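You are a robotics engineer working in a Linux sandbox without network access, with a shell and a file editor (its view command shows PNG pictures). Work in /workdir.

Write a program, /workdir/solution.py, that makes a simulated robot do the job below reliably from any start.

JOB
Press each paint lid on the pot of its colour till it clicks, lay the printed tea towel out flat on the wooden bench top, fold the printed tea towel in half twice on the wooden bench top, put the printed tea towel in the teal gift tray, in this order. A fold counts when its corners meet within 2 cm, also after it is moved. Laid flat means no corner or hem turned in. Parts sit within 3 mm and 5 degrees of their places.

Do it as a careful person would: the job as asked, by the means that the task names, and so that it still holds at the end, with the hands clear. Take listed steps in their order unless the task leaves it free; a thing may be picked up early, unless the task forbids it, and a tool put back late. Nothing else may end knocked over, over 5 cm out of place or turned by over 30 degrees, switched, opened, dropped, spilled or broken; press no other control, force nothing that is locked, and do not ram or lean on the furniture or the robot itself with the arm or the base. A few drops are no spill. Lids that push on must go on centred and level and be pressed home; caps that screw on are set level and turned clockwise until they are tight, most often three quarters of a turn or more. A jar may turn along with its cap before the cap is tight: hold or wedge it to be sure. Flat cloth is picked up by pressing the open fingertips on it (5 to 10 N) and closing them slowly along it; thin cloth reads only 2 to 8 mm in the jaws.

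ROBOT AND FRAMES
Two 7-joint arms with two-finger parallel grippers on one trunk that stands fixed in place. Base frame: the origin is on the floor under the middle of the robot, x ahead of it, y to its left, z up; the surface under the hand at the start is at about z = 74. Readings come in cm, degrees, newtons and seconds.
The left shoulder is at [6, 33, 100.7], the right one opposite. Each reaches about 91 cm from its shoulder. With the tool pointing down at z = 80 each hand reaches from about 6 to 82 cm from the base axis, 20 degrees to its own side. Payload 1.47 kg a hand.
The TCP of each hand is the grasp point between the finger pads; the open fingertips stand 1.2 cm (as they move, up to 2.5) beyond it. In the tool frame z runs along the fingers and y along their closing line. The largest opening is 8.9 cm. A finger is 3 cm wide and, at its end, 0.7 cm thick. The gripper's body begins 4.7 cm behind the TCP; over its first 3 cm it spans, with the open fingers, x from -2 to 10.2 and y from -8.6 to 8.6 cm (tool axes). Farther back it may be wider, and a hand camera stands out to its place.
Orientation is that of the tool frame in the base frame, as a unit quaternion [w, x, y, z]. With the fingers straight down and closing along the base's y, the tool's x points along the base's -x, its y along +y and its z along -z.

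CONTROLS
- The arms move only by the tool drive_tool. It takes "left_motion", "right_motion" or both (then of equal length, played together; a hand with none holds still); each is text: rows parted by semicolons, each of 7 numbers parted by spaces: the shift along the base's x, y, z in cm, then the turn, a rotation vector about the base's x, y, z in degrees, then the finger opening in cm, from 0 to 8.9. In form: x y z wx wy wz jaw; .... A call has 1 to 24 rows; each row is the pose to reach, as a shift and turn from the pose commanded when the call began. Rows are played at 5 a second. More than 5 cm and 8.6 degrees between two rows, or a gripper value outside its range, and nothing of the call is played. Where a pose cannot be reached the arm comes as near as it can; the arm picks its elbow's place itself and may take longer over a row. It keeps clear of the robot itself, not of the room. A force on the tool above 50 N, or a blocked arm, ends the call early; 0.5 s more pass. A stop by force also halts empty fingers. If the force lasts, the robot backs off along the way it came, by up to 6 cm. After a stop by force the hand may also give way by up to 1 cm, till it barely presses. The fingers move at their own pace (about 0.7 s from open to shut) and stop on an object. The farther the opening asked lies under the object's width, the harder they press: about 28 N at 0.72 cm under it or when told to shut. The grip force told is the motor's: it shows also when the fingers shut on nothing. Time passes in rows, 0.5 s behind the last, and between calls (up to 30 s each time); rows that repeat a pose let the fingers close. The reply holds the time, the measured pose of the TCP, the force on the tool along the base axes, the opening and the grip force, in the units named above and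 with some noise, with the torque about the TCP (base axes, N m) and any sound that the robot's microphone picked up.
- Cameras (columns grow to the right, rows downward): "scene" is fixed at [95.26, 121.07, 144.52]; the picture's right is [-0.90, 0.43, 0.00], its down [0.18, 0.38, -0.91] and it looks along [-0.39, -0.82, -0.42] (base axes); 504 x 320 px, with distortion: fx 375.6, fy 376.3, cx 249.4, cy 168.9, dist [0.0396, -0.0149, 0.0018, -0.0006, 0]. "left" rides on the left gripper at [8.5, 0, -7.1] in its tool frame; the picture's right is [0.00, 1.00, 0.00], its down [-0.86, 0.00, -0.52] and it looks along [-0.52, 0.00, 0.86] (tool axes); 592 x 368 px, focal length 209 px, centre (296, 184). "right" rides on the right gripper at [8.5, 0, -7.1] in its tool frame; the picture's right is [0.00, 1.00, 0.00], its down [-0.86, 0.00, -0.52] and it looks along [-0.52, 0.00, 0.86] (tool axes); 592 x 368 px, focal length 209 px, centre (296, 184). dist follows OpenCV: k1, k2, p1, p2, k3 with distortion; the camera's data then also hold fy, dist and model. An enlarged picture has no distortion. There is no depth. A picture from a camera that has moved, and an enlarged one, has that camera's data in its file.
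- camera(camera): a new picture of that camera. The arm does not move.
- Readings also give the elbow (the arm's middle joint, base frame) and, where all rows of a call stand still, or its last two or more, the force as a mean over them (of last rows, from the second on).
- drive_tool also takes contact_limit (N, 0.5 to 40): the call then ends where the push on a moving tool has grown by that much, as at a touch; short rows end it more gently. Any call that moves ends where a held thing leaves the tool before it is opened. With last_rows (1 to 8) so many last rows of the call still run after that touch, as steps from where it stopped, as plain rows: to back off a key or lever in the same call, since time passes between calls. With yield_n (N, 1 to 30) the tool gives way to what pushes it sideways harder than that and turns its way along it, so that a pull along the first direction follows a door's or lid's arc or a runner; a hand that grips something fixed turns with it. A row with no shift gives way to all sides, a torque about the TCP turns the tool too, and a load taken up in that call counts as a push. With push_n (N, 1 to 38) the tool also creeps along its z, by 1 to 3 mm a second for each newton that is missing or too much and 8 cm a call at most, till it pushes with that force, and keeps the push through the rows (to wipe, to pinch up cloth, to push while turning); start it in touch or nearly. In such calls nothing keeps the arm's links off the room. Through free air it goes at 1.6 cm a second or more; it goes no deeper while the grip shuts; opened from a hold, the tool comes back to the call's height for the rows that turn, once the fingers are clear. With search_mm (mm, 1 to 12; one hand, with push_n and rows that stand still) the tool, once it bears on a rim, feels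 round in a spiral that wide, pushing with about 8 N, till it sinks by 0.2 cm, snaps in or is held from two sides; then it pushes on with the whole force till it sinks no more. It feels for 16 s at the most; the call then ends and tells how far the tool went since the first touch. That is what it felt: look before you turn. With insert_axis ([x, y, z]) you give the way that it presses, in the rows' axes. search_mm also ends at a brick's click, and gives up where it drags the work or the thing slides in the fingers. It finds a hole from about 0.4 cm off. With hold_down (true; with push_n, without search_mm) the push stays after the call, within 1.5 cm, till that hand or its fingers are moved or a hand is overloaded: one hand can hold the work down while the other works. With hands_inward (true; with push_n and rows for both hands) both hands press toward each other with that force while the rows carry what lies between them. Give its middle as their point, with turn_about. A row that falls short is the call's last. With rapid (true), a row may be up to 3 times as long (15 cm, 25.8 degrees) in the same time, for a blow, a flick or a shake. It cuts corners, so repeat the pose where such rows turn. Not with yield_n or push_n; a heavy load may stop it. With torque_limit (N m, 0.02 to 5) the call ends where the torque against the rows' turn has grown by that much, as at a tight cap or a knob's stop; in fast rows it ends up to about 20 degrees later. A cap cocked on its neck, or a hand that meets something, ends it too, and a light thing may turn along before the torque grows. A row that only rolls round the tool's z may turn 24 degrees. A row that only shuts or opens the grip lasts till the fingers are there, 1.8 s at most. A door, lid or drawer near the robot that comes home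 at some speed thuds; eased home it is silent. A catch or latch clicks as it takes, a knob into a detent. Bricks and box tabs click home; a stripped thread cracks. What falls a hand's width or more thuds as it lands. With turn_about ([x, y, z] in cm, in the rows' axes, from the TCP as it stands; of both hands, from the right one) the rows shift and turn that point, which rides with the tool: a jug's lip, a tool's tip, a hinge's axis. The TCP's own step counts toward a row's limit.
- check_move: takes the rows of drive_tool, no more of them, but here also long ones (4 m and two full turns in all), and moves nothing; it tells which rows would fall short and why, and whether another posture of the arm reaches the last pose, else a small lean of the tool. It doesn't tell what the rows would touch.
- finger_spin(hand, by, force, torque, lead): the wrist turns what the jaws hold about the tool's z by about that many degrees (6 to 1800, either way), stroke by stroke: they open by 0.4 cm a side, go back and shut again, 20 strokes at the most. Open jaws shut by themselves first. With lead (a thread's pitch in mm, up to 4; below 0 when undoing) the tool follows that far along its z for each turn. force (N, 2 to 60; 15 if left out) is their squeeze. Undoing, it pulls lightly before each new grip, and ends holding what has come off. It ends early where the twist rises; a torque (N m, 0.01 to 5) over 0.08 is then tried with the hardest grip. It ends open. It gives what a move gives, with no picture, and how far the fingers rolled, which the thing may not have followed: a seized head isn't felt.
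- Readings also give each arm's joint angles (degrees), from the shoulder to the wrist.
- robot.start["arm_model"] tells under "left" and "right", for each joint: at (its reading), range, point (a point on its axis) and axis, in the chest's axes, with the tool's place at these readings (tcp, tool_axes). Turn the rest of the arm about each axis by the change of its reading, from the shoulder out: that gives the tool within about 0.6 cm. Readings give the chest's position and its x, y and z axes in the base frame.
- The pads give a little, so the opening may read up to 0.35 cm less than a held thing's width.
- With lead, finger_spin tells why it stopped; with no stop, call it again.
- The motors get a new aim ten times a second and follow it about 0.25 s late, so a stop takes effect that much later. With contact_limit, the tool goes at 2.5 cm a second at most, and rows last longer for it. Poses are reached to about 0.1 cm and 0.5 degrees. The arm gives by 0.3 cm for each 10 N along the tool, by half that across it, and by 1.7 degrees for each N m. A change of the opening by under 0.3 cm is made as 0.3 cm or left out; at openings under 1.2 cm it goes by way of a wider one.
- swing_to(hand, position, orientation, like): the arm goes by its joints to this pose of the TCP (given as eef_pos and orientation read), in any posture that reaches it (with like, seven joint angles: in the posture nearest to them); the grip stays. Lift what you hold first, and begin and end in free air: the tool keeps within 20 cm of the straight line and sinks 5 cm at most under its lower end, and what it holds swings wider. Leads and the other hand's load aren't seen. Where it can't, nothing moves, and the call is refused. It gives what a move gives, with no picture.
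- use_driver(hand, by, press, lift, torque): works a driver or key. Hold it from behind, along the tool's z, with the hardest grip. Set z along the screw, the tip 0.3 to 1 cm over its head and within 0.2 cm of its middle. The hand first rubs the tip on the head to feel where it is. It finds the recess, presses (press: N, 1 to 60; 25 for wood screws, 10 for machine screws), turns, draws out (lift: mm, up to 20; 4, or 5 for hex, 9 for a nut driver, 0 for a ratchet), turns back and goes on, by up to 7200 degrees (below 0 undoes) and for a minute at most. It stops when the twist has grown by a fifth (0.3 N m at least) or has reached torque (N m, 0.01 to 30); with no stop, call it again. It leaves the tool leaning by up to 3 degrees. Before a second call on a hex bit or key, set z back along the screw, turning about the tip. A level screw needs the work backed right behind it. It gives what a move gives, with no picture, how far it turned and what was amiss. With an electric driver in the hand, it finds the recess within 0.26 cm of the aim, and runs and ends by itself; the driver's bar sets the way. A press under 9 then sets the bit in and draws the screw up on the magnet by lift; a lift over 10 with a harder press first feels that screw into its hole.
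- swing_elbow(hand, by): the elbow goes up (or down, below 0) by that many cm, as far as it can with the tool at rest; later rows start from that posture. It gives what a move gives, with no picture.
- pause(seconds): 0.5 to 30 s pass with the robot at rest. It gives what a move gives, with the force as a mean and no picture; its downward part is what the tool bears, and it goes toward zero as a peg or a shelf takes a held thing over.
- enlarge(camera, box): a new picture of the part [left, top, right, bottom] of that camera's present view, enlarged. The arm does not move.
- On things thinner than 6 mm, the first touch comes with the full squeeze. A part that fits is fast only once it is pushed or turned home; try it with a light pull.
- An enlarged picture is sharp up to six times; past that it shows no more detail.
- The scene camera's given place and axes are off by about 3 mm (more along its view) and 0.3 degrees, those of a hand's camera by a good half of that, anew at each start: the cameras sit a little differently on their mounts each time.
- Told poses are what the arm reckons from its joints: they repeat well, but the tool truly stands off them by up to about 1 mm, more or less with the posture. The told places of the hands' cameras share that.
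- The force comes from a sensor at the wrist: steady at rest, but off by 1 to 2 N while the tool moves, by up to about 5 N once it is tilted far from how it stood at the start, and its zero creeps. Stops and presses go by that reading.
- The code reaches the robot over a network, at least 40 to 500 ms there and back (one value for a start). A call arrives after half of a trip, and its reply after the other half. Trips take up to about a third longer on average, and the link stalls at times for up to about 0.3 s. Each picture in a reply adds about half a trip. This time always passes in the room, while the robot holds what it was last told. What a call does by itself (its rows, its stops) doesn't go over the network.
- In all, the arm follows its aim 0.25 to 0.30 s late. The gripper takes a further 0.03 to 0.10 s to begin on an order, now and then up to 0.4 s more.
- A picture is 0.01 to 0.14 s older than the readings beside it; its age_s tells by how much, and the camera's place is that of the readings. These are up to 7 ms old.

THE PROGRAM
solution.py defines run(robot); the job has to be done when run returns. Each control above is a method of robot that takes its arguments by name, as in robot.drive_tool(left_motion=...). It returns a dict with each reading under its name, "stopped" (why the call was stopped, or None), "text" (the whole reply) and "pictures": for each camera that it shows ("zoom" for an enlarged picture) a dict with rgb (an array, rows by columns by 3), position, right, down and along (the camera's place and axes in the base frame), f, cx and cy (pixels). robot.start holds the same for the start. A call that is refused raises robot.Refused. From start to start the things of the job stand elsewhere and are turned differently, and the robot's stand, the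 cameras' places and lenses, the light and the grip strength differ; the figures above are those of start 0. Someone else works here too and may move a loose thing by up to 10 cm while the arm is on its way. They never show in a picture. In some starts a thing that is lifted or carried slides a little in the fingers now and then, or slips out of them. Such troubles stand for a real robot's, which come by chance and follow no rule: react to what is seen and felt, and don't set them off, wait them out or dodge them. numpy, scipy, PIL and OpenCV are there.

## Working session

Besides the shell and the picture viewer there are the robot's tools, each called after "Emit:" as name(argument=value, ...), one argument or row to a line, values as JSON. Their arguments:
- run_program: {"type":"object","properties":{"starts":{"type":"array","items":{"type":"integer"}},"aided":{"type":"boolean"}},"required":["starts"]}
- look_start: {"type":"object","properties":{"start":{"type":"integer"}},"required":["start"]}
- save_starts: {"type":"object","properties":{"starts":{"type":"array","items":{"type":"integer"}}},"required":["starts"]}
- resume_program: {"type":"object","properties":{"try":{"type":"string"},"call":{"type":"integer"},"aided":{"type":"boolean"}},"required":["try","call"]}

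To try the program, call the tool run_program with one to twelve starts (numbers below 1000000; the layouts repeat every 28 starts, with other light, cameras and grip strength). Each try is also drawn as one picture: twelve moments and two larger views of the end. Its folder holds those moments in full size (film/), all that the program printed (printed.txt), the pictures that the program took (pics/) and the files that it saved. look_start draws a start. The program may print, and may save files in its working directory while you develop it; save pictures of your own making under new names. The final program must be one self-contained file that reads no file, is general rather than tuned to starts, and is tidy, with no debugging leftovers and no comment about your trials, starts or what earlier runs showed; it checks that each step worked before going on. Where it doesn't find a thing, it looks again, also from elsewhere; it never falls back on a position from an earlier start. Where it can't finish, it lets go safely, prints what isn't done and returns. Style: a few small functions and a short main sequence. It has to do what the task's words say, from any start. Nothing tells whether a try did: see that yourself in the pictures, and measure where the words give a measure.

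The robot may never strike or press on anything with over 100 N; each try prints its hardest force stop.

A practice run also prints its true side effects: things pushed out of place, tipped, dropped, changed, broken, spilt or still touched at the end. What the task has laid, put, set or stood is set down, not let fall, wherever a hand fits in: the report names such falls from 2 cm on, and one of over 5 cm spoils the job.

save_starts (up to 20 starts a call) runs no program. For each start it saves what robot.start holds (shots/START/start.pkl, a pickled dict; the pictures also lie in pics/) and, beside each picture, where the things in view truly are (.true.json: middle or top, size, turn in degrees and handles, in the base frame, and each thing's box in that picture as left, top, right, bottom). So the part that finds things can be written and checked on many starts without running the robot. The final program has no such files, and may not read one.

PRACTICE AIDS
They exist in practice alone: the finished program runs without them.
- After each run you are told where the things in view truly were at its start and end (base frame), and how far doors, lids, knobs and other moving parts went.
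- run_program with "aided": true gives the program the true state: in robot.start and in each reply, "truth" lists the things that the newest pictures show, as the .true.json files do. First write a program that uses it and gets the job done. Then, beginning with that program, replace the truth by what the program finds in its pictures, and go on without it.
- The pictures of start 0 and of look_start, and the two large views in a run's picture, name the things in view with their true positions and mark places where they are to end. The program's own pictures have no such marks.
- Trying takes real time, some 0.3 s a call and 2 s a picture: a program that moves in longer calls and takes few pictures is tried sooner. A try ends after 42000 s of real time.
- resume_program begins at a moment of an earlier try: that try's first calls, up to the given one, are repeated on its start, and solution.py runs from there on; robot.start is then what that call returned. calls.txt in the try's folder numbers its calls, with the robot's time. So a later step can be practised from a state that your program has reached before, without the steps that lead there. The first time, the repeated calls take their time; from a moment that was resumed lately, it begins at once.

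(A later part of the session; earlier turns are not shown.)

```bash
cd /workdir && ls && wc -l src/*.py && cat src/e10.py
```

```text
pics
runs
shots
solution.py
src
src_012
src_013
start0
tmp
tools
  167 src/base.py
  408 src/cloth.py
  118 src/clothsee.py
   61 src/dev.py
   19 src/devcloth.py
   79 src/dry.py
   17 src/e1.py
   57 src/e10.py
   18 src/e2.py
  132 src/e3.py
  167 src/e4.py
  107 src/e5.py
   22 src/e6.py
   26 src/e7.py
  289 src/e8.py
   38 src/e9.py
   58 src/geom.py
  163 src/lids.py
   92 src/lidsee.py
 2038 total


def C():
    return " ".join("(%.1f %.1f %.1f)" % (c[0], c[1], c[2] - 74) for c in TRUTH["printed tea towel"]["own_corners"])


def let_fall(bot, hands, out):
    bot.play({h: [[*(out * jaw / 2), rise, 0, 0, 0, jaw] for jaw, rise in ((1.3, 0), (2.3, 0.2), (3.4, 0.5), (3.4, 1), (3.4, 5.5))] for h in hands})


def tent1(bot, bench, scene):
    middle, across = scene.points().mean(0), scene.axis(Y)
    carry(bot, abreast(middle, 10, 30, FACING, across), jaw=OPEN)
    stars = {h: min(bench.see(h, middle + SIDE[h] * across * 14, height=0.13).stars, key=lambda s: norm(s - middle - SIDE[h] * across * 14)) for h in HANDS}
    across = unit(stars["left"] - stars["right"])
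    log("X STARS", *stars.values(), middle, C())
    bites = {h: Bite(stars[h] + SIDE[h] * across * 1.5, 0 * X, FACING[h] + heading(across) - 90) for h in HANDS}
    held = pinch(bot, bench, bites, 4.0, 0, 0.0)
    zoom(bot, HANDS, "t1")
    span = apart(bot)
    log("X HELD", held, span, [bot.width(h) for h in HANDS], C())
    x, y, H = bench.edge, bench.lane, 22
    carry(bot, abreast(vec(x + 14, y), H + 2, span), abreast(vec(x - 3, y), H + 3, span), abreast(vec(x - 3, y), H - 5, span), step=3.5)
    bot.look("left"); log("X HANG", C())
    carry(bot, *(abreast(vec(x + a, y), z, span) for a, z in ((H - 5, 5), (H + 2, 2), (H + 4, 0.6))), step=2.5)
    bot.look("left"); log("X DOWN", C())
    let_fall(bot, HANDS, X)
    scene = bench.overview()
    log("X VIEW_t1", C())
    return scene


def main(robot):
    bot = Bot(Spy(robot))
    bench = Bench(bot)
    log("BENCH", bench.edge, bench.lane, TRUTH["wooden bench top"]["top"][0] - 40)
    scene = tent1(bot, bench, bench.overview())
    y = scene.points().mean(0)[1]
    for force, opening, inset in ((7, 4, 1.5), (15, 5.5, 1.0), (3, 5.5, 1.5)):
        carry(bot, over("right", (bench.edge + 5, y), 10), jaw=OPEN)
        s = bench.see("right", vec(bench.edge + 5, y))
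        p = s.points(); x = p[abs(p[:, 1] - y) < 2][:, 0].min()
        log("X EDGE", x, C())
        held = pinch(bot, bench, {"right": Bite(vec(x + inset, y), 0 * X, 180)}, opening, 0, 0.13, force)
        carry(bot, over("right", (x + inset + 2.5, y), 6), step=2)
        bot.look("right")
        log("X B", force, opening, inset, bot.width("right"), C())
        carry(bot, over("right", (x + inset, y), 1.5), over("right", (x + inset, y), 0.25), step=1)
        bot.play({"right": [[0, 0, z, 0, 0, 0, j] for z, j in ((0, 2), (0, 3), (0, opening), (0, opening), (4, opening))]})
    bench.overview(); log("X END", C())


def run(robot):
    try:
        main(robot)
    except Exception:
        log(_tb.format_exc())
```

```bash
cd /workdir && cat src/base.py src/dev.py src/devcloth.py && cat tools/mk.sh
```

```text
import collections
import contextlib
import itertools

import cv2
import numpy as np
from scipy import ndimage as ndi
from scipy.spatial.transform import Rotation as Rot

HANDS = ("left", "right")
OTHER = {"left": "right", "right": "left"}
SIDE = {"left": 1.0, "right": -1.0}
SHOULDER = {"left": np.array([6.0, 33.0, 100.7]), "right": np.array([6.0, -33.0, 100.7])}
OPEN = 8.9
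TOP = 74.0
TIP = 2.45
DOWN = Rot.from_matrix(np.diag([-1.0, 1.0, -1.0]))


def vec(*a):
    return np.array(a, float)


def norm(v):
    return np.linalg.norm(v, axis=-1)


def unit(v):
    return v / max(norm(v), 1e-9)


def heading(v):
    return np.degrees(np.arctan2(v[1], v[0]))


def toward(angle):
    return vec(np.cos(np.radians(angle)), np.sin(np.radians(angle)))


def nearest_turn(angle, near, period=360):
    return near + (angle - near + period / 2) % period - period / 2


def tip_length(jaw):
    """How far the fingertips stand beyond the TCP at this opening."""
    return np.sqrt(5.5 ** 2 - (jaw / 2 - 0.9) ** 2) - 3.0


def pose(xy, z, yaw=180.0, lean=(0.0, 0.0)):
    """Fingertip place, turn about the tool and the lean of the fingers (degrees toward base x and y)."""
    return vec(xy[0], xy[1], z, yaw, lean[0], lean[1])


def rotation(p):
    return Rot.from_rotvec([p[5], -p[4], 0], degrees=True) * Rot.from_euler("z", p[3], degrees=True) * DOWN


def pointing(p):
    tilt = np.radians(norm(p[4:]))
    return vec(*(unit(p[4:]) * np.sin(tilt)), -np.cos(tilt))


def advance(p, distance):
    return p + vec(*(distance * pointing(p)), 0, 0, 0)


def tcp(p):
    return advance(p, -TIP)[:3]


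def stretch(hand, p):
    """Distance from shoulder to wrist; the straight arm spans 64.9 cm."""
    z = pointing(p)
    v = p[:3] - (24.7 + TIP) * z - SHOULDER[hand]
    return np.hypot(v @ z, norm(v - (v @ z) * z) - 7.6)


def reachable(hand, p, limit=62.5):
    """The pose, leaning toward or away from the shoulder as far as it takes to reach it."""
    p = p.copy()
    out = p[:2] - SHOULDER[hand][:2]
    p[4:] -= unit(out) * max(0, 19 - norm(out) - 0.5 * (p[2] - TOP)) / 0.3
    for _ in range(40):
        if stretch(hand, p) > limit:
            p[4:] += 2 * unit(out)
    return p


class Setback(Exception):
    """A step did not work; the scene has to be looked at again."""


class Bot:
    def __init__(self, robot):
        self.robot = robot
        self.state = robot.start
        self.jaw = {h: min(OPEN, robot.start[h + "_width"]) if robot.start[h + "_finger_force"] < 3 else 0.0 for h in HANDS}

    def pose(self, h):
        w, x, y, z = self.state[h + "_orientation"]
        turn = Rot.from_quat([x, y, z, w])
        z = turn.apply([0, 0, 1])
        lean = unit(z[:2]) * np.degrees(np.arccos(np.clip(-z[2], -1, 1)))
        ahead = (Rot.from_rotvec([lean[1], -lean[0], 0], degrees=True).inv() * turn).apply([-1, 0, 0])
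        tip = vec(*self.state[h + "_eef_pos"]) + TIP * z
        wound = 180 + SIDE[h] * self.state[h + "_joint angles"][6] + heading(tip - SHOULDER[h])
        return pose(tip, tip[2], nearest_turn(heading(ahead), wound), lean)

    def force(self, h):
        return vec(*self.state[h + "_wrist_force"])

    def width(self, h):
        return self.state[h + "_width"]

    def heard(self, *sounds):
        return any(s in line for line in self.state["text"].splitlines() if line.startswith("heard") for s in sounds)

    def play(self, rows, **options):
        text = {h + "_motion": "; ".join(" ".join("%.3f" % v for v in r) for r in rs) for h, rs in rows.items()}
        self.state = self.robot.drive_tool(**text, **options)
        self.jaw.update({h: rs[-1][6] for h, rs in rows.items()})
        return self.state

    def follow(self, paths, jaw=None, step=4.5, turn=8.0, **options):
        """Move the hands together through their lists of poses."""
        dense = {h: [self.pose(h)] for h in paths}
        count = 0
        for goals in zip(*paths.values()):
            legs = {h: (dense[h][-1], g) for h, g in zip(paths, goals)}
            n = int(max(max(norm(b[:3] - a[:3]) / step, norm(tcp(b) - tcp(a)) / 4.7, norm(b[3:] - a[3:]) / turn) for a, b in legs.values())) + 1
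            while max((rotation(a + (b - a) * (i + 1) / n) * rotation(a + (b - a) * i / n).inv()).magnitude() for a, b in legs.values() for i in (0, n - 1)) > np.radians(turn + 0.4):
                n += 1
            for h, (a, b) in legs.items():
                dense[h] += [a + (b - a) * i / n for i in range(1, n + 1)]
            count += n
        jaws = jaw if isinstance(jaw, dict) else dict.fromkeys(paths, jaw)
        for first in range(0, count, 24):
            rows = {}
            for h, ps in dense.items():
                j = self.jaw[h] if jaws.get(h) is None else jaws[h]
                rows[h] = [[*(tcp(p) - tcp(ps[first])), *(rotation(p) * rotation(ps[first]).inv()).as_rotvec(degrees=True), j] for p in ps[first + 1:first + 25]]
            if self.play(rows, **options)["stopped"]:
                break
        return self.state

    def go(self, h, *poses, **kw):
        return self.follow({h: poses}, **kw)

    def settle(self, h, goal):
        for _ in range(4):
            if norm(self.pose(h)[:2] - goal[:2]) > 0.04:
                self.go(h, goal)

    def shift(self, h, by, **kw):
        return self.go(h, self.pose(h) + vec(*by, 0, 0, 0), **kw)

    def fingers(self, hands, *jaws, **options):
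        return self.play({h: [[0, 0, 0, 0, 0, 0, j] for j in jaws] for h in hands}, **options)

    def raise_elbow(self, h):
        with contextlib.suppress(self.robot.Refused):
            self.state = self.robot.swing_elbow(hand=h, by=10)

    def look(self, cam, box=None):
        if box is None:
            return self.robot.camera(camera=cam)["pictures"][cam]
        return self.robot.enlarge(camera=cam, box=[int(round(b)) for b in box])["pictures"]["zoom"]


import os as _os, time as _time, json as _json, traceback as _tb
try:
    START = int(_os.getcwd().split("start")[-1].split("_")[0])
except ValueError:
    START = -1
TRUTH = {}
CAP = [4800]


def log(*a):
    a = [np.round(x, 2).tolist() if isinstance(x, (np.ndarray, float, np.floating)) else x for x in a]
    if START < 0:
        print(*a)
        return
    with open("log.txt", "a") as f:
        print(*a, file=f)


class Spy:
    """Logs every call."""
    def __init__(self, robot):
        self._r = robot
        self.start = robot.start
        self.n = 0
        self.k = 0
        self.t0 = _time.time()
        TRUTH.update({t["name"]: t for t in robot.start.get("truth", [])})
        self.Refused = robot.Refused

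    def __getattr__(self, name):
        f = getattr(self._r, name)

        def call(**kw):
            if _time.time() - self.t0 > CAP[0]:
                raise TimeoutError("cap")
            try:
                rep = f(**kw)
            except Exception as e:
                log("EXC", name, kw, repr(e))
                raise
            self.n += 1
            TRUTH.update({t["name"]: t for t in rep.get("truth", [])})
            head = "#%d [%.0f]" % (self.n, _time.time() - self.t0)
            if name in ("camera", "enlarge"):
                tw = {t["name"]: t for t in rep.get("truth", [])}.get("printed tea towel", {})
                log(head, "PIC", self.k, *kw.values(), tw.get("own_corners", ""), tw.get("lies_open", ""), tw.get("top_z", ""))
                if "truth" in rep:
                    _json.dump(rep["truth"], open("truth%03d.json" % self.k, "w"))
                self.k += 1
            elif "time_s" in rep:
                b = Bot.__new__(Bot); b.state = rep
                hs = [h for h in HANDS if h + "_motion" in kw or kw.get("hand") == h]
                known = ("eef_pos", "orientation", "wrist_force", "ft_torque", "width", "finger_force", "joint angles", "elbow", "mean force", "joints allow")
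                extra = [l for l in rep["text"].split("\n") if not l.startswith(("chest", "time_s", "stopped")) and not any(k in l.split(":")[0] for k in known)]
                log(head, "t=%.1f" % rep["time_s"], "" if name == "drive_tool" else name,
                    *["%s n=%d %s F%s w%.2f j7=%d |" % (h[0], kw.get(h + "_motion", "").count(";") + 1, np.round(b.pose(h), 2).tolist(), b.force(h).tolist(), b.width(h), rep[h + "_joint angles"][6]) for h in hs],
                    {k: v for k, v in kw.items() if "motion" not in k} or "", (rep["stopped"] or "")[:160], extra or "")
            return rep
        return call


def TW():
    t = TRUTH.get("printed tea towel", {})
    return "TW %s %s top %s" % (t.get("own_corners"), t.get("lies_open"), t.get("top_z"))


def DIST(p):
    return norm(np.array(TRUTH.get("printed tea towel", {}).get("own_corners", [[0, 0, 0]])) - p[:3]).round(1)


def zoom(bot, hands, tag):
    for h in hands:
        bot.look(h, (166, 130, 426, 292))
    log("Z_" + tag, *[bot.width(h) for h in hands])


def GOOD_ENOUGH(turn):
    return turn >= 3 and TRUTH.get("printed tea towel", {}).get("lies_open", 0) >= 0.93
#!/bin/sh
cd /workdir/src && cat base.py geom.py dev.py lidsee.py lids.py clothsee.py devcloth.py cloth.py $1.py > ../solution.py
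```

```bash
cd /workdir && cat src/cloth.py
```

```text
X, Y = np.eye(2)
FACING = {"left": 270.0, "right": 90.0}
CROSSWISE = {"left": 180.0, "right": 90.0}
IN_FILE = {"left": 270.0, "right": 270.0}
BITE, GAP, HEM, INSET, LAYER = 3.0, 1.2, 2.4, 1.5, 0.13
SPAN = SHORT - 2 * INSET
Bite = collections.namedtuple("Bite", "xy out yaw")
Edge = collections.namedtuple("Edge", "across side yaws insets layers length")
NEAR_EDGE = Edge(Y, -1, FACING, {"left": INSET, "right": INSET}, 1, LONG)
LOOSE_EDGE = NEAR_EDGE._replace(insets={"left": 2.5, "right": 2.5})
LEFT_EDGE = Edge(X, -1, IN_FILE, {"left": 1.8, "right": 4.0}, 2, SHORT)
RIGHT_EDGE = Edge(X, 1, IN_FILE, {"left": 2.0, "right": 4.0}, 4, SHORT / 2)
BITES = {1: (3.0, 3.4, 3.8), 2: (3.2, 4.0, 2.8), 4: (3.6, 4.6, 3.0)}
TILT = 1.0


def right_of(v):
    return vec(v[1], -v[0])


def raised(p, by):
    return p + vec(0, 0, by, 0, 0, 0)


def level_reach(hand, p):
    """The pose, leaning as far as it takes to reach it, but so that both fingertips stay on one level."""
    way = toward(p[3]) * np.sign(toward(p[3]) @ (p[:2] - SHOULDER[hand][:2]))
    p = p.copy()
    for _ in range(15):
        if stretch(hand, p) > 63.8:
            p += vec(0, 0, 0.04, 0, *(2 * way))
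    return reachable(hand, p, 64.2)


def abreast(middle, height, span, yaws=FACING, across=Y, reach=reachable):
    """Poses for both hands; across points from the right one to the left one."""
    return {h: reach(h, pose(middle + SIDE[h] * across * span / 2, TOP + height, yaws[h] + heading(across) - 90)) for h in HANDS}


def over(hand, xy, height, yaw=180.0):
    return {hand: reachable(hand, pose(xy, TOP + height, yaw))}


def apart(bot):
    return norm(bot.pose("left")[:3] - bot.pose("right")[:3])


def carry(bot, *stations, **options):
    """Takes the hands through the stations and makes sure that they got there."""
    stopped = bot.follow({h: [s[h] for s in stations] for h in stations[0]}, **options)["stopped"]
    if stopped or any(norm(bot.pose(h)[:3] - p[:3]) > 2.5 for h, p in stations[-1].items()):
        raise Setback(stopped or "a hand fell short")


class Bench:
    """The bench's near edge, the tray, and the middle of the free lane to the right of it."""

    def __init__(self, bot):
        self.bot = bot
        for xy in ((48, 25), (40, 40), (55, 30), (45, 15)):
            self.post = over("left", xy, 42)
            carry(bot, self.post, jaw=OPEN)
            pic = bot.look("left")
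            if self.find_tray(pic):
                break
        else:
            raise Setback("the tray is not to be seen")
        self.lane = np.clip(0, self.tray[1] - 45, self.tray[1] - 39)
        scene = Scene(pic, TOP, ((10, self.lane - 5), (60, self.lane + 22)))
        self.edge = np.median(scene.xy[np.argmax(ndi.binary_opening(scene.wood, iterations=3) | scene.cloth, 0), 0, 0])
        self.area = vec(self.edge, self.lane - 27), vec(self.edge + 76, self.tray[1] + 24)

    def find_tray(self, *pics):
        """The tray is what shows teal both on the level of its rim and on that of its foot."""
        levels = [(Scene(pic, TOP), Scene(pic, TOP + TRAY_HEIGHT)) for pic in pics]
        teal = ndi.binary_opening(np.any([foot.teal & rim.teal for foot, rim in levels], 0), iterations=2)
        if not teal.any():
            return False
        middle, size, angle = cv2.minAreaRect(np.float32(levels[0][0].xy[largest(ndi.binary_dilation(teal, iterations=20), teal) & teal]))
        log("TRAYSEEN", vec(*middle), vec(*size), angle, TRUTH.get("towel tray", {}).get("top"), TRUTH.get("towel tray", {}).get("yaw"))
        if abs(np.sort(size) - TRAY_SIZE).max() > 2.5:
            return False
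        self.tray, self.tray_way = vec(*middle), toward(nearest_turn(angle + 90 * (size[1] > size[0]), 90, 180))
        return True

    def free(self, xy, margin):
        """Whether these places keep that far from the bench's edge and the tray's walls."""
        beyond_wall = (abs((xy - self.tray) @ np.array([right_of(self.tray_way), self.tray_way]).T) - TRAY_SIZE / 2).max(-1)
        return (abs(beyond_wall) > margin) & (xy > self.area[0] + margin - (2.5, 0)).all(-1)

    def has_room(self, bite, opening):
        middle, half = bite.xy + bite.out * opening / 2, toward(bite.yaw + 90) * (opening / 2 + 0.3)
        return self.free(np.linspace(middle - half, middle + half), 1.9).all()

    def see(self, hand, around=None, radius=9, height=0.2):
        if around is None:
            return Scene(self.bot.look(hand), TOP + height, self.area)
        return Scene(self.bot.look(hand), TOP + height, (np.maximum(around - radius, self.area[0]), around + radius), 0.1 if radius < 15 else 0.2)

    def overview(self):
        carry(self.bot, self.post | over("right", (self.edge + 27, self.lane - 8), 34, 90), jaw=OPEN)
        self.find_tray(self.bot.look("left"))
        return self.see("right")

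    def corners_below(self, guesses, out, across, layers):
        """Each hand's close view of the corner under it."""
        return {h: self.see(h, xy, height=0.1 + LAYER * layers).corner(out, SIDE[h] * across) for h, xy in guesses.items()}


def pinch(bot, bench, bites, opening, thickness, base=0.0, force=7):
    """One fingertip holds the cloth down at the bite; the other comes from farther out, that much lower, and ploughs it up."""
    def touching(bite, jaw):
        height = base + thickness * (1 - min(jaw, 3) / 6)
        return pose(bite.xy + bite.out * jaw / 2, TOP + 0.05 + height, bite.yaw, -bite.out * np.degrees(thickness / max(jaw, 3)))

    def at(h, jaw):
        hardest = max((raised(touching(bites[h], j), 2) for j in (0, 3, opening)), key=lambda p: stretch(h, p))
        return advance(touching(bites[h], jaw) + level_reach(h, hardest) - hardest, TIP - tip_length(jaw))

    if not all(bench.has_room(bite, opening) for bite in bites.values()):
        raise Setback("no room for the fingers")
    carry(bot, *({h: reachable(h, raised(at(h, opening), z), 64.2) for h in bites} for z in (8, 3.5, 1.5)), jaw=opening)
    zero = {h: bot.force(h)[2] for h in bites}
    carry(bot, {h: at(h, opening) for h in bites}, step=0.4)
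    for _ in range(4):
        press = {h: bot.force(h)[2] - zero[h] for h in bites}
        give = {h: vec(0, 0, np.clip((press[h] - force) / 33, -force / 30, 0.6)) for h in bites}
        if min(press.values()) > 1.5:
            break
        bot.play({h: [[*give[h], 0, 0, 0, opening]] for h in bites})
    log("PRESS", press, [bot.state[h + "_ft_torque"] for h in bites])
    if thickness > 0.2:
        zoom(bot, bites, "open")
    bot.play({h: [[*(tcp(at(h, jaw)) - tcp(at(h, opening)) + give[h]), *(rotation(at(h, jaw)) * rotation(at(h, opening)).inv()).as_rotvec(degrees=True), jaw]
                  for jaw in (*np.arange(opening, 1.3, -0.5), 0)] for h in bites})
    bot.follow({h: [level_reach(h, pose(b.xy, TOP + 2.7 + thickness, b.yaw))] for h, b in bites.items()}, step=1.5)
    return all(0.15 < bot.width(h) < 2.5 for h in bites)


def release(bot, outs):
    """Opens outward, so that the hem between the fingers falls that way, and pats it flat with the inner finger."""
    rows = {}
    for h, out in outs.items():
        way, back = rotation(bot.pose(h)).apply([[0, 1, 0], [0, 0, -1]])
        way *= np.sign(way[:2] @ out)
        steps = (1.3, 0, 0), (2.3, 0, 0.5), (3.4, 0, 0.9), (3.4, 0, 0.9), (2.4, 1, 0.8), (1.4, 2, 0.2), (1.4, 2, 0), (1.4, 2, 1), (1.4, 2, 5.5)
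        rows[h] = [[*(way * jaw / 2 + vec(*out, 0) * ahead + back * rise), 0, 0, 0, jaw] for jaw, ahead, rise in steps]
    bot.play(rows)


def grip_spots(bench, scene, hand):
    points = scene.xy[ndi.distance_transform_edt(scene.cloth) * scene.cell > 2.6]
    return points[bench.free(points, 5.2) & (abs(norm(points - SHOULDER[hand][:2]) - 49) < 29) & (SIDE[hand] * (points[:, 1] - bench.lane) > -20)]


def take_anywhere(bot, bench, scene, hand, away_from):
    """Pinches the top layer as far from that point as the hand can."""
    spots = grip_spots(bench, scene, hand)
    if not len(spots):
        raise Setback("the towel is out of reach")
    spot = spots[np.argmax(norm(spots - away_from))]
    yaw = heading(spot - SHOULDER[hand][:2]) + 180
    if stretch(hand, pose(spot, TOP + 3)) < 63.8:
        yaw = nearest_turn(heading(spot - away_from) + 90, 180, 180)
    for opening in (4.0, 5.5):
        if pinch(bot, bench, {hand: Bite(spot - toward(yaw + 90) * opening / 2, toward(yaw + 90), yaw)}, opening, 0, 0.3):
            return
    raise Setback("the fingers did not get the towel")


def take_corner(bot, bench, hand, corner, depth, yaw):
    bite = Bite(corner.xy + corner.short * INSET + corner.long * depth, -corner.long, nearest_turn(heading(corner.short), yaw, 180))
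    held = bench.has_room(bite, depth + GAP) and pinch(bot, bench, {hand: bite}, depth + GAP, LAYER)
    zoom(bot, [hand], "corner")
    return held


def drop_end(bot, hand):
    carry(bot, over(hand, bot.pose(hand), 2.5, bot.pose(hand)[3]), step=3)
    bot.play({hand: [[0, 0, rise, 0, 0, 0, 3.5] for rise in (0, 3, 7)]})


def fetch(bot, bench):
    """The left hand brings the towel into the lane. Returns the right hand's view of it and where it was let go."""
    for offset in (8, -12, 24):
        carry(bot, over("left", bench.tray + (15, offset), 30, 270) | over("right", (bench.edge + 22, bench.lane - 32), 30, 90))
        scene = bench.see("left", height=2)
        if len(grip_spots(bench, scene, "left")):
            break
    take_anywhere(bot, bench, scene, "left", scene.points().mean(0) + (10, 10))
    end = vec(bench.edge + 50, bench.lane + 22)
    carry(bot, over("left", bot.pose("left")[:2] - (4, 4), 36), over("left", (bench.edge + 5, bench.lane + 2), 46))
    carry(bot, over("left", end, 8), step=3.5)
    drop_end(bot, "left")
    carry(bot, bench.post | over("right", (bench.edge + 20, bench.lane + 3), 23, 90), jaw=OPEN)
    scene = bench.see("right")
    log("FETCHED", TW())
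    return scene, end


def trail(bot, bench, scene, away_from):
    """The right hand drags the towel up over the bench's edge, so that a corner comes last. Returns how far it went."""
    start, end = vec(bench.edge - 5, min(bench.lane + 10, 0)), vec(bench.edge + 57, bench.lane - 13)
    take_anywhere(bot, bench, scene, "right", away_from)
    carry(bot, over("right", bot.pose("right"), 15), over("right", (bench.edge + 13, bench.lane), 50), over("right", start, 58))
    carry(bot, over("right", start, 44), over("right", (start + end) / 2, 20), over("right", end, 8), over("right", end - (17, 9), 17), step=4.2)
    bot.raise_elbow("right")
    return start, end


def take_tip(bot, bench, start, end):
    """The left hand takes the trailing corner, if that is far enough from the right one."""
    for depth in BITES[1]:
        carry(bot, over("left", start + (17, 0), 23, 270), jaw=OPEN)
        scene = bench.see("left", start + (17, -7), 22)
        tip = scene.farthest(start - end)
        inward = unit(scene.points()[norm(scene.points() - tip) < 8].mean(0) - tip)
        seen = [c for c in scene.corners() if norm(c.xy - tip) < 4]
        log("TIP", depth, norm(tip - end), [(np.round(c.xy, 1).tolist(), round(c.flaw, 2)) for c in scene.corners(1)], bot.width("right"), DIST(bot.pose("right")), DIST(vec(*tip, TOP)))
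        if norm(tip - end) < 42:
            return False
        if take_corner(bot, bench, "left", seen[0] if seen else Corner(tip - right_of(inward) * INSET, inward, right_of(inward), 1), depth, 240):
            return True
    return False


def take_diagonal(bot, bench, scene):
    scene, end = (scene, scene.points().mean(0)) if len(grip_spots(bench, scene, "right")) else fetch(bot, bench)
    for _ in range(4):
        start, end = trail(bot, bench, scene, end)
        if take_tip(bot, bench, start, end):
            return
        carry(bot, bench.post | over("right", end - (10, 0), 6), jaw={"left": OPEN})
        drop_end(bot, "right")
        scene = bench.overview()
    raise Setback("no two opposite corners found")


def take_ear(bot, bench):
    """Laid down by its diagonal the towel shows its other corners; the right hand changes to the one next to the left hand."""
    span, y, near = apart(bot), bench.lane - 3, max(bench.edge + 6, 29)
    carry(bot, abreast(vec(near + 22, y), 33, span, CROSSWISE))
    carry(bot, *(abreast(vec(near + x, y), z, span, CROSSWISE) for x, z in ((33, 32), (6, 7), (0, 4.5))), step=4)
    bot.play({"right": [[0, 0, rise, 0, 0, 0, 3.5] for rise in (0, 3, 7)]})
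    hold = bot.pose("left")[:2]
    for depth in BITES[1]:
        carry(bot, over("right", hold + (24, -19), 24, 90), jaw=OPEN)
        scene = bench.see("right", hold + (28, -12), 22)
        points = scene.points()
        ear = points[np.argmax(points @ toward(25) - 3 * (norm(points - hold) - SHORT).clip(0))]
        short = unit(hold - ear)
        log("EARS", ear, norm(hold - ear), [(np.round(c.xy, 1).tolist(), round(c.flaw, 2), round(heading(c.short) - heading(short))) for c in scene.corners(1)], DIST(bot.pose("left")), DIST(vec(*ear, TOP)))
        seen = [c for c in scene.corners() if norm(c.xy - ear) < 6 and c.short @ short > 0.6]
        if take_corner(bot, bench, "right", seen[0] if seen else Corner(ear, -right_of(short), short, 1), depth, 160):
            return
    raise Setback("the fingers did not get the corner")


def untwist(bot, bench):
    """Pulls the held edge taut. Returns the turn that it pulls the left hand to, and the span between the hands."""
    middle, span = vec(bench.edge + 14, bench.lane + 2), np.clip(apart(bot), 19, 26)
    carry(bot, abreast(middle, 27, span, CROSSWISE))
    slack, twist = bot.force("left")[1], bot.state["left_ft_torque"][2]
    while span < SPAN + 1 and slack - bot.force("left")[1] < 4:
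        span += 2.5 if span < 27 else 1.2
        carry(bot, abreast(middle, 27, span, CROSSWISE))
    log("NOTE U%.1f/%.1f/%.2f" % (span, slack - bot.force("left")[1], bot.state["left_ft_torque"][2] - twist))
    bot.look("scene"); log("TAUT", TW())
    return FACING | {"left": 270 if bot.state["left_ft_torque"][2] > twist else 90}, min(span, SPAN)


def take_edge(bot, bench, scene, edge):
    """Lifts all layers of that edge by its two ends. Returns how far apart the hands are."""
    across = scene.axis(edge.across)
    out = edge.side * right_of(across)
    ends = {h: scene.corner(out, SIDE[h] * across) for h in HANDS}

    def bites(depth):
        return {h: Bite(ends[h] - SIDE[h] * across * edge.insets[h] - out * depth, out, edge.yaws[h] + heading(across) - 90) for h in HANDS}

    def above(depth, height):
        return {h: level_reach(h, pose(b.xy, TOP + height, b.yaw)) for h, b in bites(depth).items()}

    for depth in BITES[edge.layers]:
        carry(bot, above(depth, 10), jaw=OPEN)
        ends = bench.corners_below(ends, out, across, edge.layers)
        across = unit(ends["left"] - ends["right"])
        out = edge.side * right_of(across)
        log("ENDS", edge.layers, depth, *ends.values(), TW())
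        if across @ edge.across < 0.85 or norm(ends["left"] - ends["right"]) < 21:
            raise Setback("the edge is out of shape")
        held = pinch(bot, bench, bites(depth), depth + GAP, LAYER * edge.layers * (TILT if edge.layers > 1 else 1))
        zoom(bot, HANDS, "up%d" % edge.layers)
        if held and edge.layers > 1:
            carry(bot, above(depth + 3, 7), step=2.5)
            held = not any(bench.see(h, b.xy, 12).covers(b.xy) for h, b in bites(1.8).items())
        log("HELD", edge.layers, held, *[bot.width(h) for h in HANDS], TW())
        if held:
            return (SHORT if edge.layers == 1 else norm(ends["left"] - ends["right"])) - sum(edge.insets.values())
        carry(bot, above(depth - 0.6, 1.5), above(depth - 0.6, 0.25 + LAYER * edge.layers), step=1.5)
        release(bot, dict.fromkeys(HANDS, out))
    raise Setback("the fingers did not get the whole edge")


def lay_edge(bot, middle, height, span, yaws, across, out, reach=level_reach):
    """Brings the held edge down there, moving outward, and lets it go."""
    goal = abreast(middle - out * HEM, height + 0.25, span, yaws, across, reach)
    carry(bot, *({h: p + vec(*(-back * out), rise, 0, 0, 0) for h, p in goal.items()} for back, rise in ((2, 3), (0, 1.2), (0, 0.4), (0, 0))), step=2.5)
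    release(bot, dict.fromkeys(HANDS, out))


def comb_out(bot, bench, yaws, span):
    """Hangs the towel in front of the bench and draws it up over the edge, away from the robot."""
    start, end = vec(bench.edge - 5, bench.lane), vec(max(bench.edge + 4.5, 27) + LONG, bench.lane)
    end[1] += np.clip(2 * (norm(end + (-HEM, SPAN / 2) - SHOULDER["left"][:2]) - 81.5), 0, 8)
    carry(bot, abreast(start + (15, 2), 30, span - 1, {h: (bot.pose(h)[3] + yaws[h]) / 2 for h in HANDS}), abreast(start, LONG + 2, span, yaws))
    bot.look("scene"); log("HANG", TW())
    carry(bot, *(abreast(xy, z, span, yaws) for xy, z in ((start, LONG - 10), (start + (31, 0), 7), (end - (8, 0), 4))), step=3.8)
    lay_edge(bot, end, 0.6, span, yaws, Y, X, lambda h, p: reachable(h, p, 63.2))


def flatten(bot, bench):
    for turn in range(8):
        scene = bench.overview()
        near = [c for c in scene.corners(0.6) if c.long[0] > 0.85 and abs(c.xy[1] - bench.lane + c.short[1] * SHORT / 2) < 10
                and bench.has_room(Bite(c.xy + c.short * LOOSE_EDGE.insets["left"], -c.long, 0), GAP + 0.3)]
        log("VIEW_flat", turn, scene.lies_flat(), len(near), scene.cloth.sum() * 0.04 / 1680, [(np.round(c.xy, 1).tolist(), round(c.flaw, 2)) for c in scene.corners(1)], TW())
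        if turn and len(near) == 2 and (scene.lies_flat() or GOOD_ENOUGH(turn)):
            return scene
        if len(near) == 2:
            comb_out(bot, bench, FACING, take_edge(bot, bench, scene, LOOSE_EDGE))
        else:
            take_diagonal(bot, bench, scene)
            take_ear(bot, bench)
            comb_out(bot, bench, *untwist(bot, bench))
    raise Setback("the towel does not lie flat")


def fold(bot, bench, scene, edge, place):
    """Draws the towel by the edge till the opposite one is at that place, and turns the edge over onto it."""
    across, way = edge.across, right_of(edge.across)
    span = take_edge(bot, bench, scene, edge)
    tails = {h: place + SIDE[h] * across * (span + sum(edge.insets.values())) / 2 for h in HANDS}
    high = edge.length / 2 - BITE

    def goal():
        return np.mean([tails[h] - SIDE[h] * across * edge.insets[h] for h in HANDS], 0)

    arc = (edge.length / 2 + 0.6 * high, high), (edge.length / 2 - 2, high - 1.5), (HEM + 6, 7)
    carry(bot, *(abreast(goal() - way * back, height, span, edge.yaws, across) for back, height in arc), step=3)
    seen = bench.corners_below(tails, way, across, edge.layers)
    log("TAILS", edge.layers, *tails.values(), *seen.values(), span, TW())
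    if abs(norm(seen["left"] - seen["right"]) - norm(tails["left"] - tails["right"])) > 4:
        raise Setback("the lower half is out of shape")
    tails, across = seen, unit(seen["left"] - seen["right"])
    lay_edge(bot, goal(), 2 * LAYER * edge.layers, span, edge.yaws, across, right_of(across))
    carry(bot, abreast(goal() - way * HEM, 10, span, edge.yaws, across), jaw=OPEN)
    after = bench.corners_below(tails, way, across, 2 * edge.layers)
    log("LAID", edge.layers, *after.values(), TW())
    scene = bench.overview()
    log("VIEW_fold", edge.layers, cv2.minAreaRect(np.float32(scene.points())), TW())
    return scene


def put_in_tray(bot, bench, scene):
    span = take_edge(bot, bench, scene, RIGHT_EDGE)
    left, right = (bot.pose(h)[:2] for h in HANDS)
    width, angle = SHORT / 2, heading(left - right)
    lift = (left + right) / 2 + toward(angle + 90) * 7

    def in_tray(ahead):
        return bench.tray + right_of(bench.tray_way) * (ahead - 0.6) + bench.tray_way * 0.5

    turn = heading(bench.tray_way) - angle
    carry(bot, abreast(lift, width - 2, span, IN_FILE, toward(angle)),
          *(abreast(lift + (in_tray(-width / 2) - lift) * k, width + 4, span, IN_FILE, toward(angle + turn * min(1, 1.5 * k))) for k in np.linspace(0, 1, 10)), step=4)
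    log("TRAYAGAIN", bench.find_tray(bot.look("left"), bot.look("right")), TW())
    bot.look("scene")
    carry(bot, *(abreast(in_tray(ahead), height, span, IN_FILE, bench.tray_way) for ahead, height in ((-width / 2, width + 3), (1 - width / 2, width - 2), (width / 2 - 6, 5))), step=2.5)
    lay_edge(bot, in_tray(width / 2), 0.4 + 4 * LAYER, span, IN_FILE, bench.tray_way, right_of(bench.tray_way))
    carry(bot, over("left", bench.tray + (0, 2), 24, 270) | over("right", (bench.edge + 15, bench.lane - 5), 24, 270), jaw=OPEN)
    scene = bench.see("left", height=1)
    log("VIEW_tray", cv2.minAreaRect(np.float32(scene.points())), TW())


def let_go(bot, bench):
    """Lays down in the lane whatever the hands still hold."""
    if any(bot.jaw[h] == 0 and bot.width(h) > 0.08 for h in HANDS):
        span = np.clip(apart(bot), 18, 30)
        bot.follow({h: [reachable(h, raised(bot.pose(h), max(0, TOP + 14 - bot.pose(h)[2])))] for h in HANDS})
        for ahead, height in ((10, 40), (30, 4)):
            bot.follow({h: [p] for h, p in abreast(vec(bench.edge + ahead, bench.lane + 3), height, span).items()})
    bot.fingers(HANDS, 4)
    bot.follow({h: [reachable(h, raised(bot.pose(h), max(0, TOP + 14 - bot.pose(h)[2])))] for h in HANDS})


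def fold_across(bot, bench, scene):
    middle = scene.points().mean(0)
    return fold(bot, bench, scene, LEFT_EDGE, vec(middle[0], max(middle[1] - SHORT / 2, min(-17, bench.tray[1] - 20 - SHORT / 2))))


def pack_towel(bot, bench):
    scene = flatten(bot, bench)
    scene = fold(bot, bench, scene, NEAR_EDGE, vec(max(bench.edge + 4, 32) + LONG / 2, bench.lane))
    scene = fold_across(bot, bench, scene)
    put_in_tray(bot, bench, scene)
```

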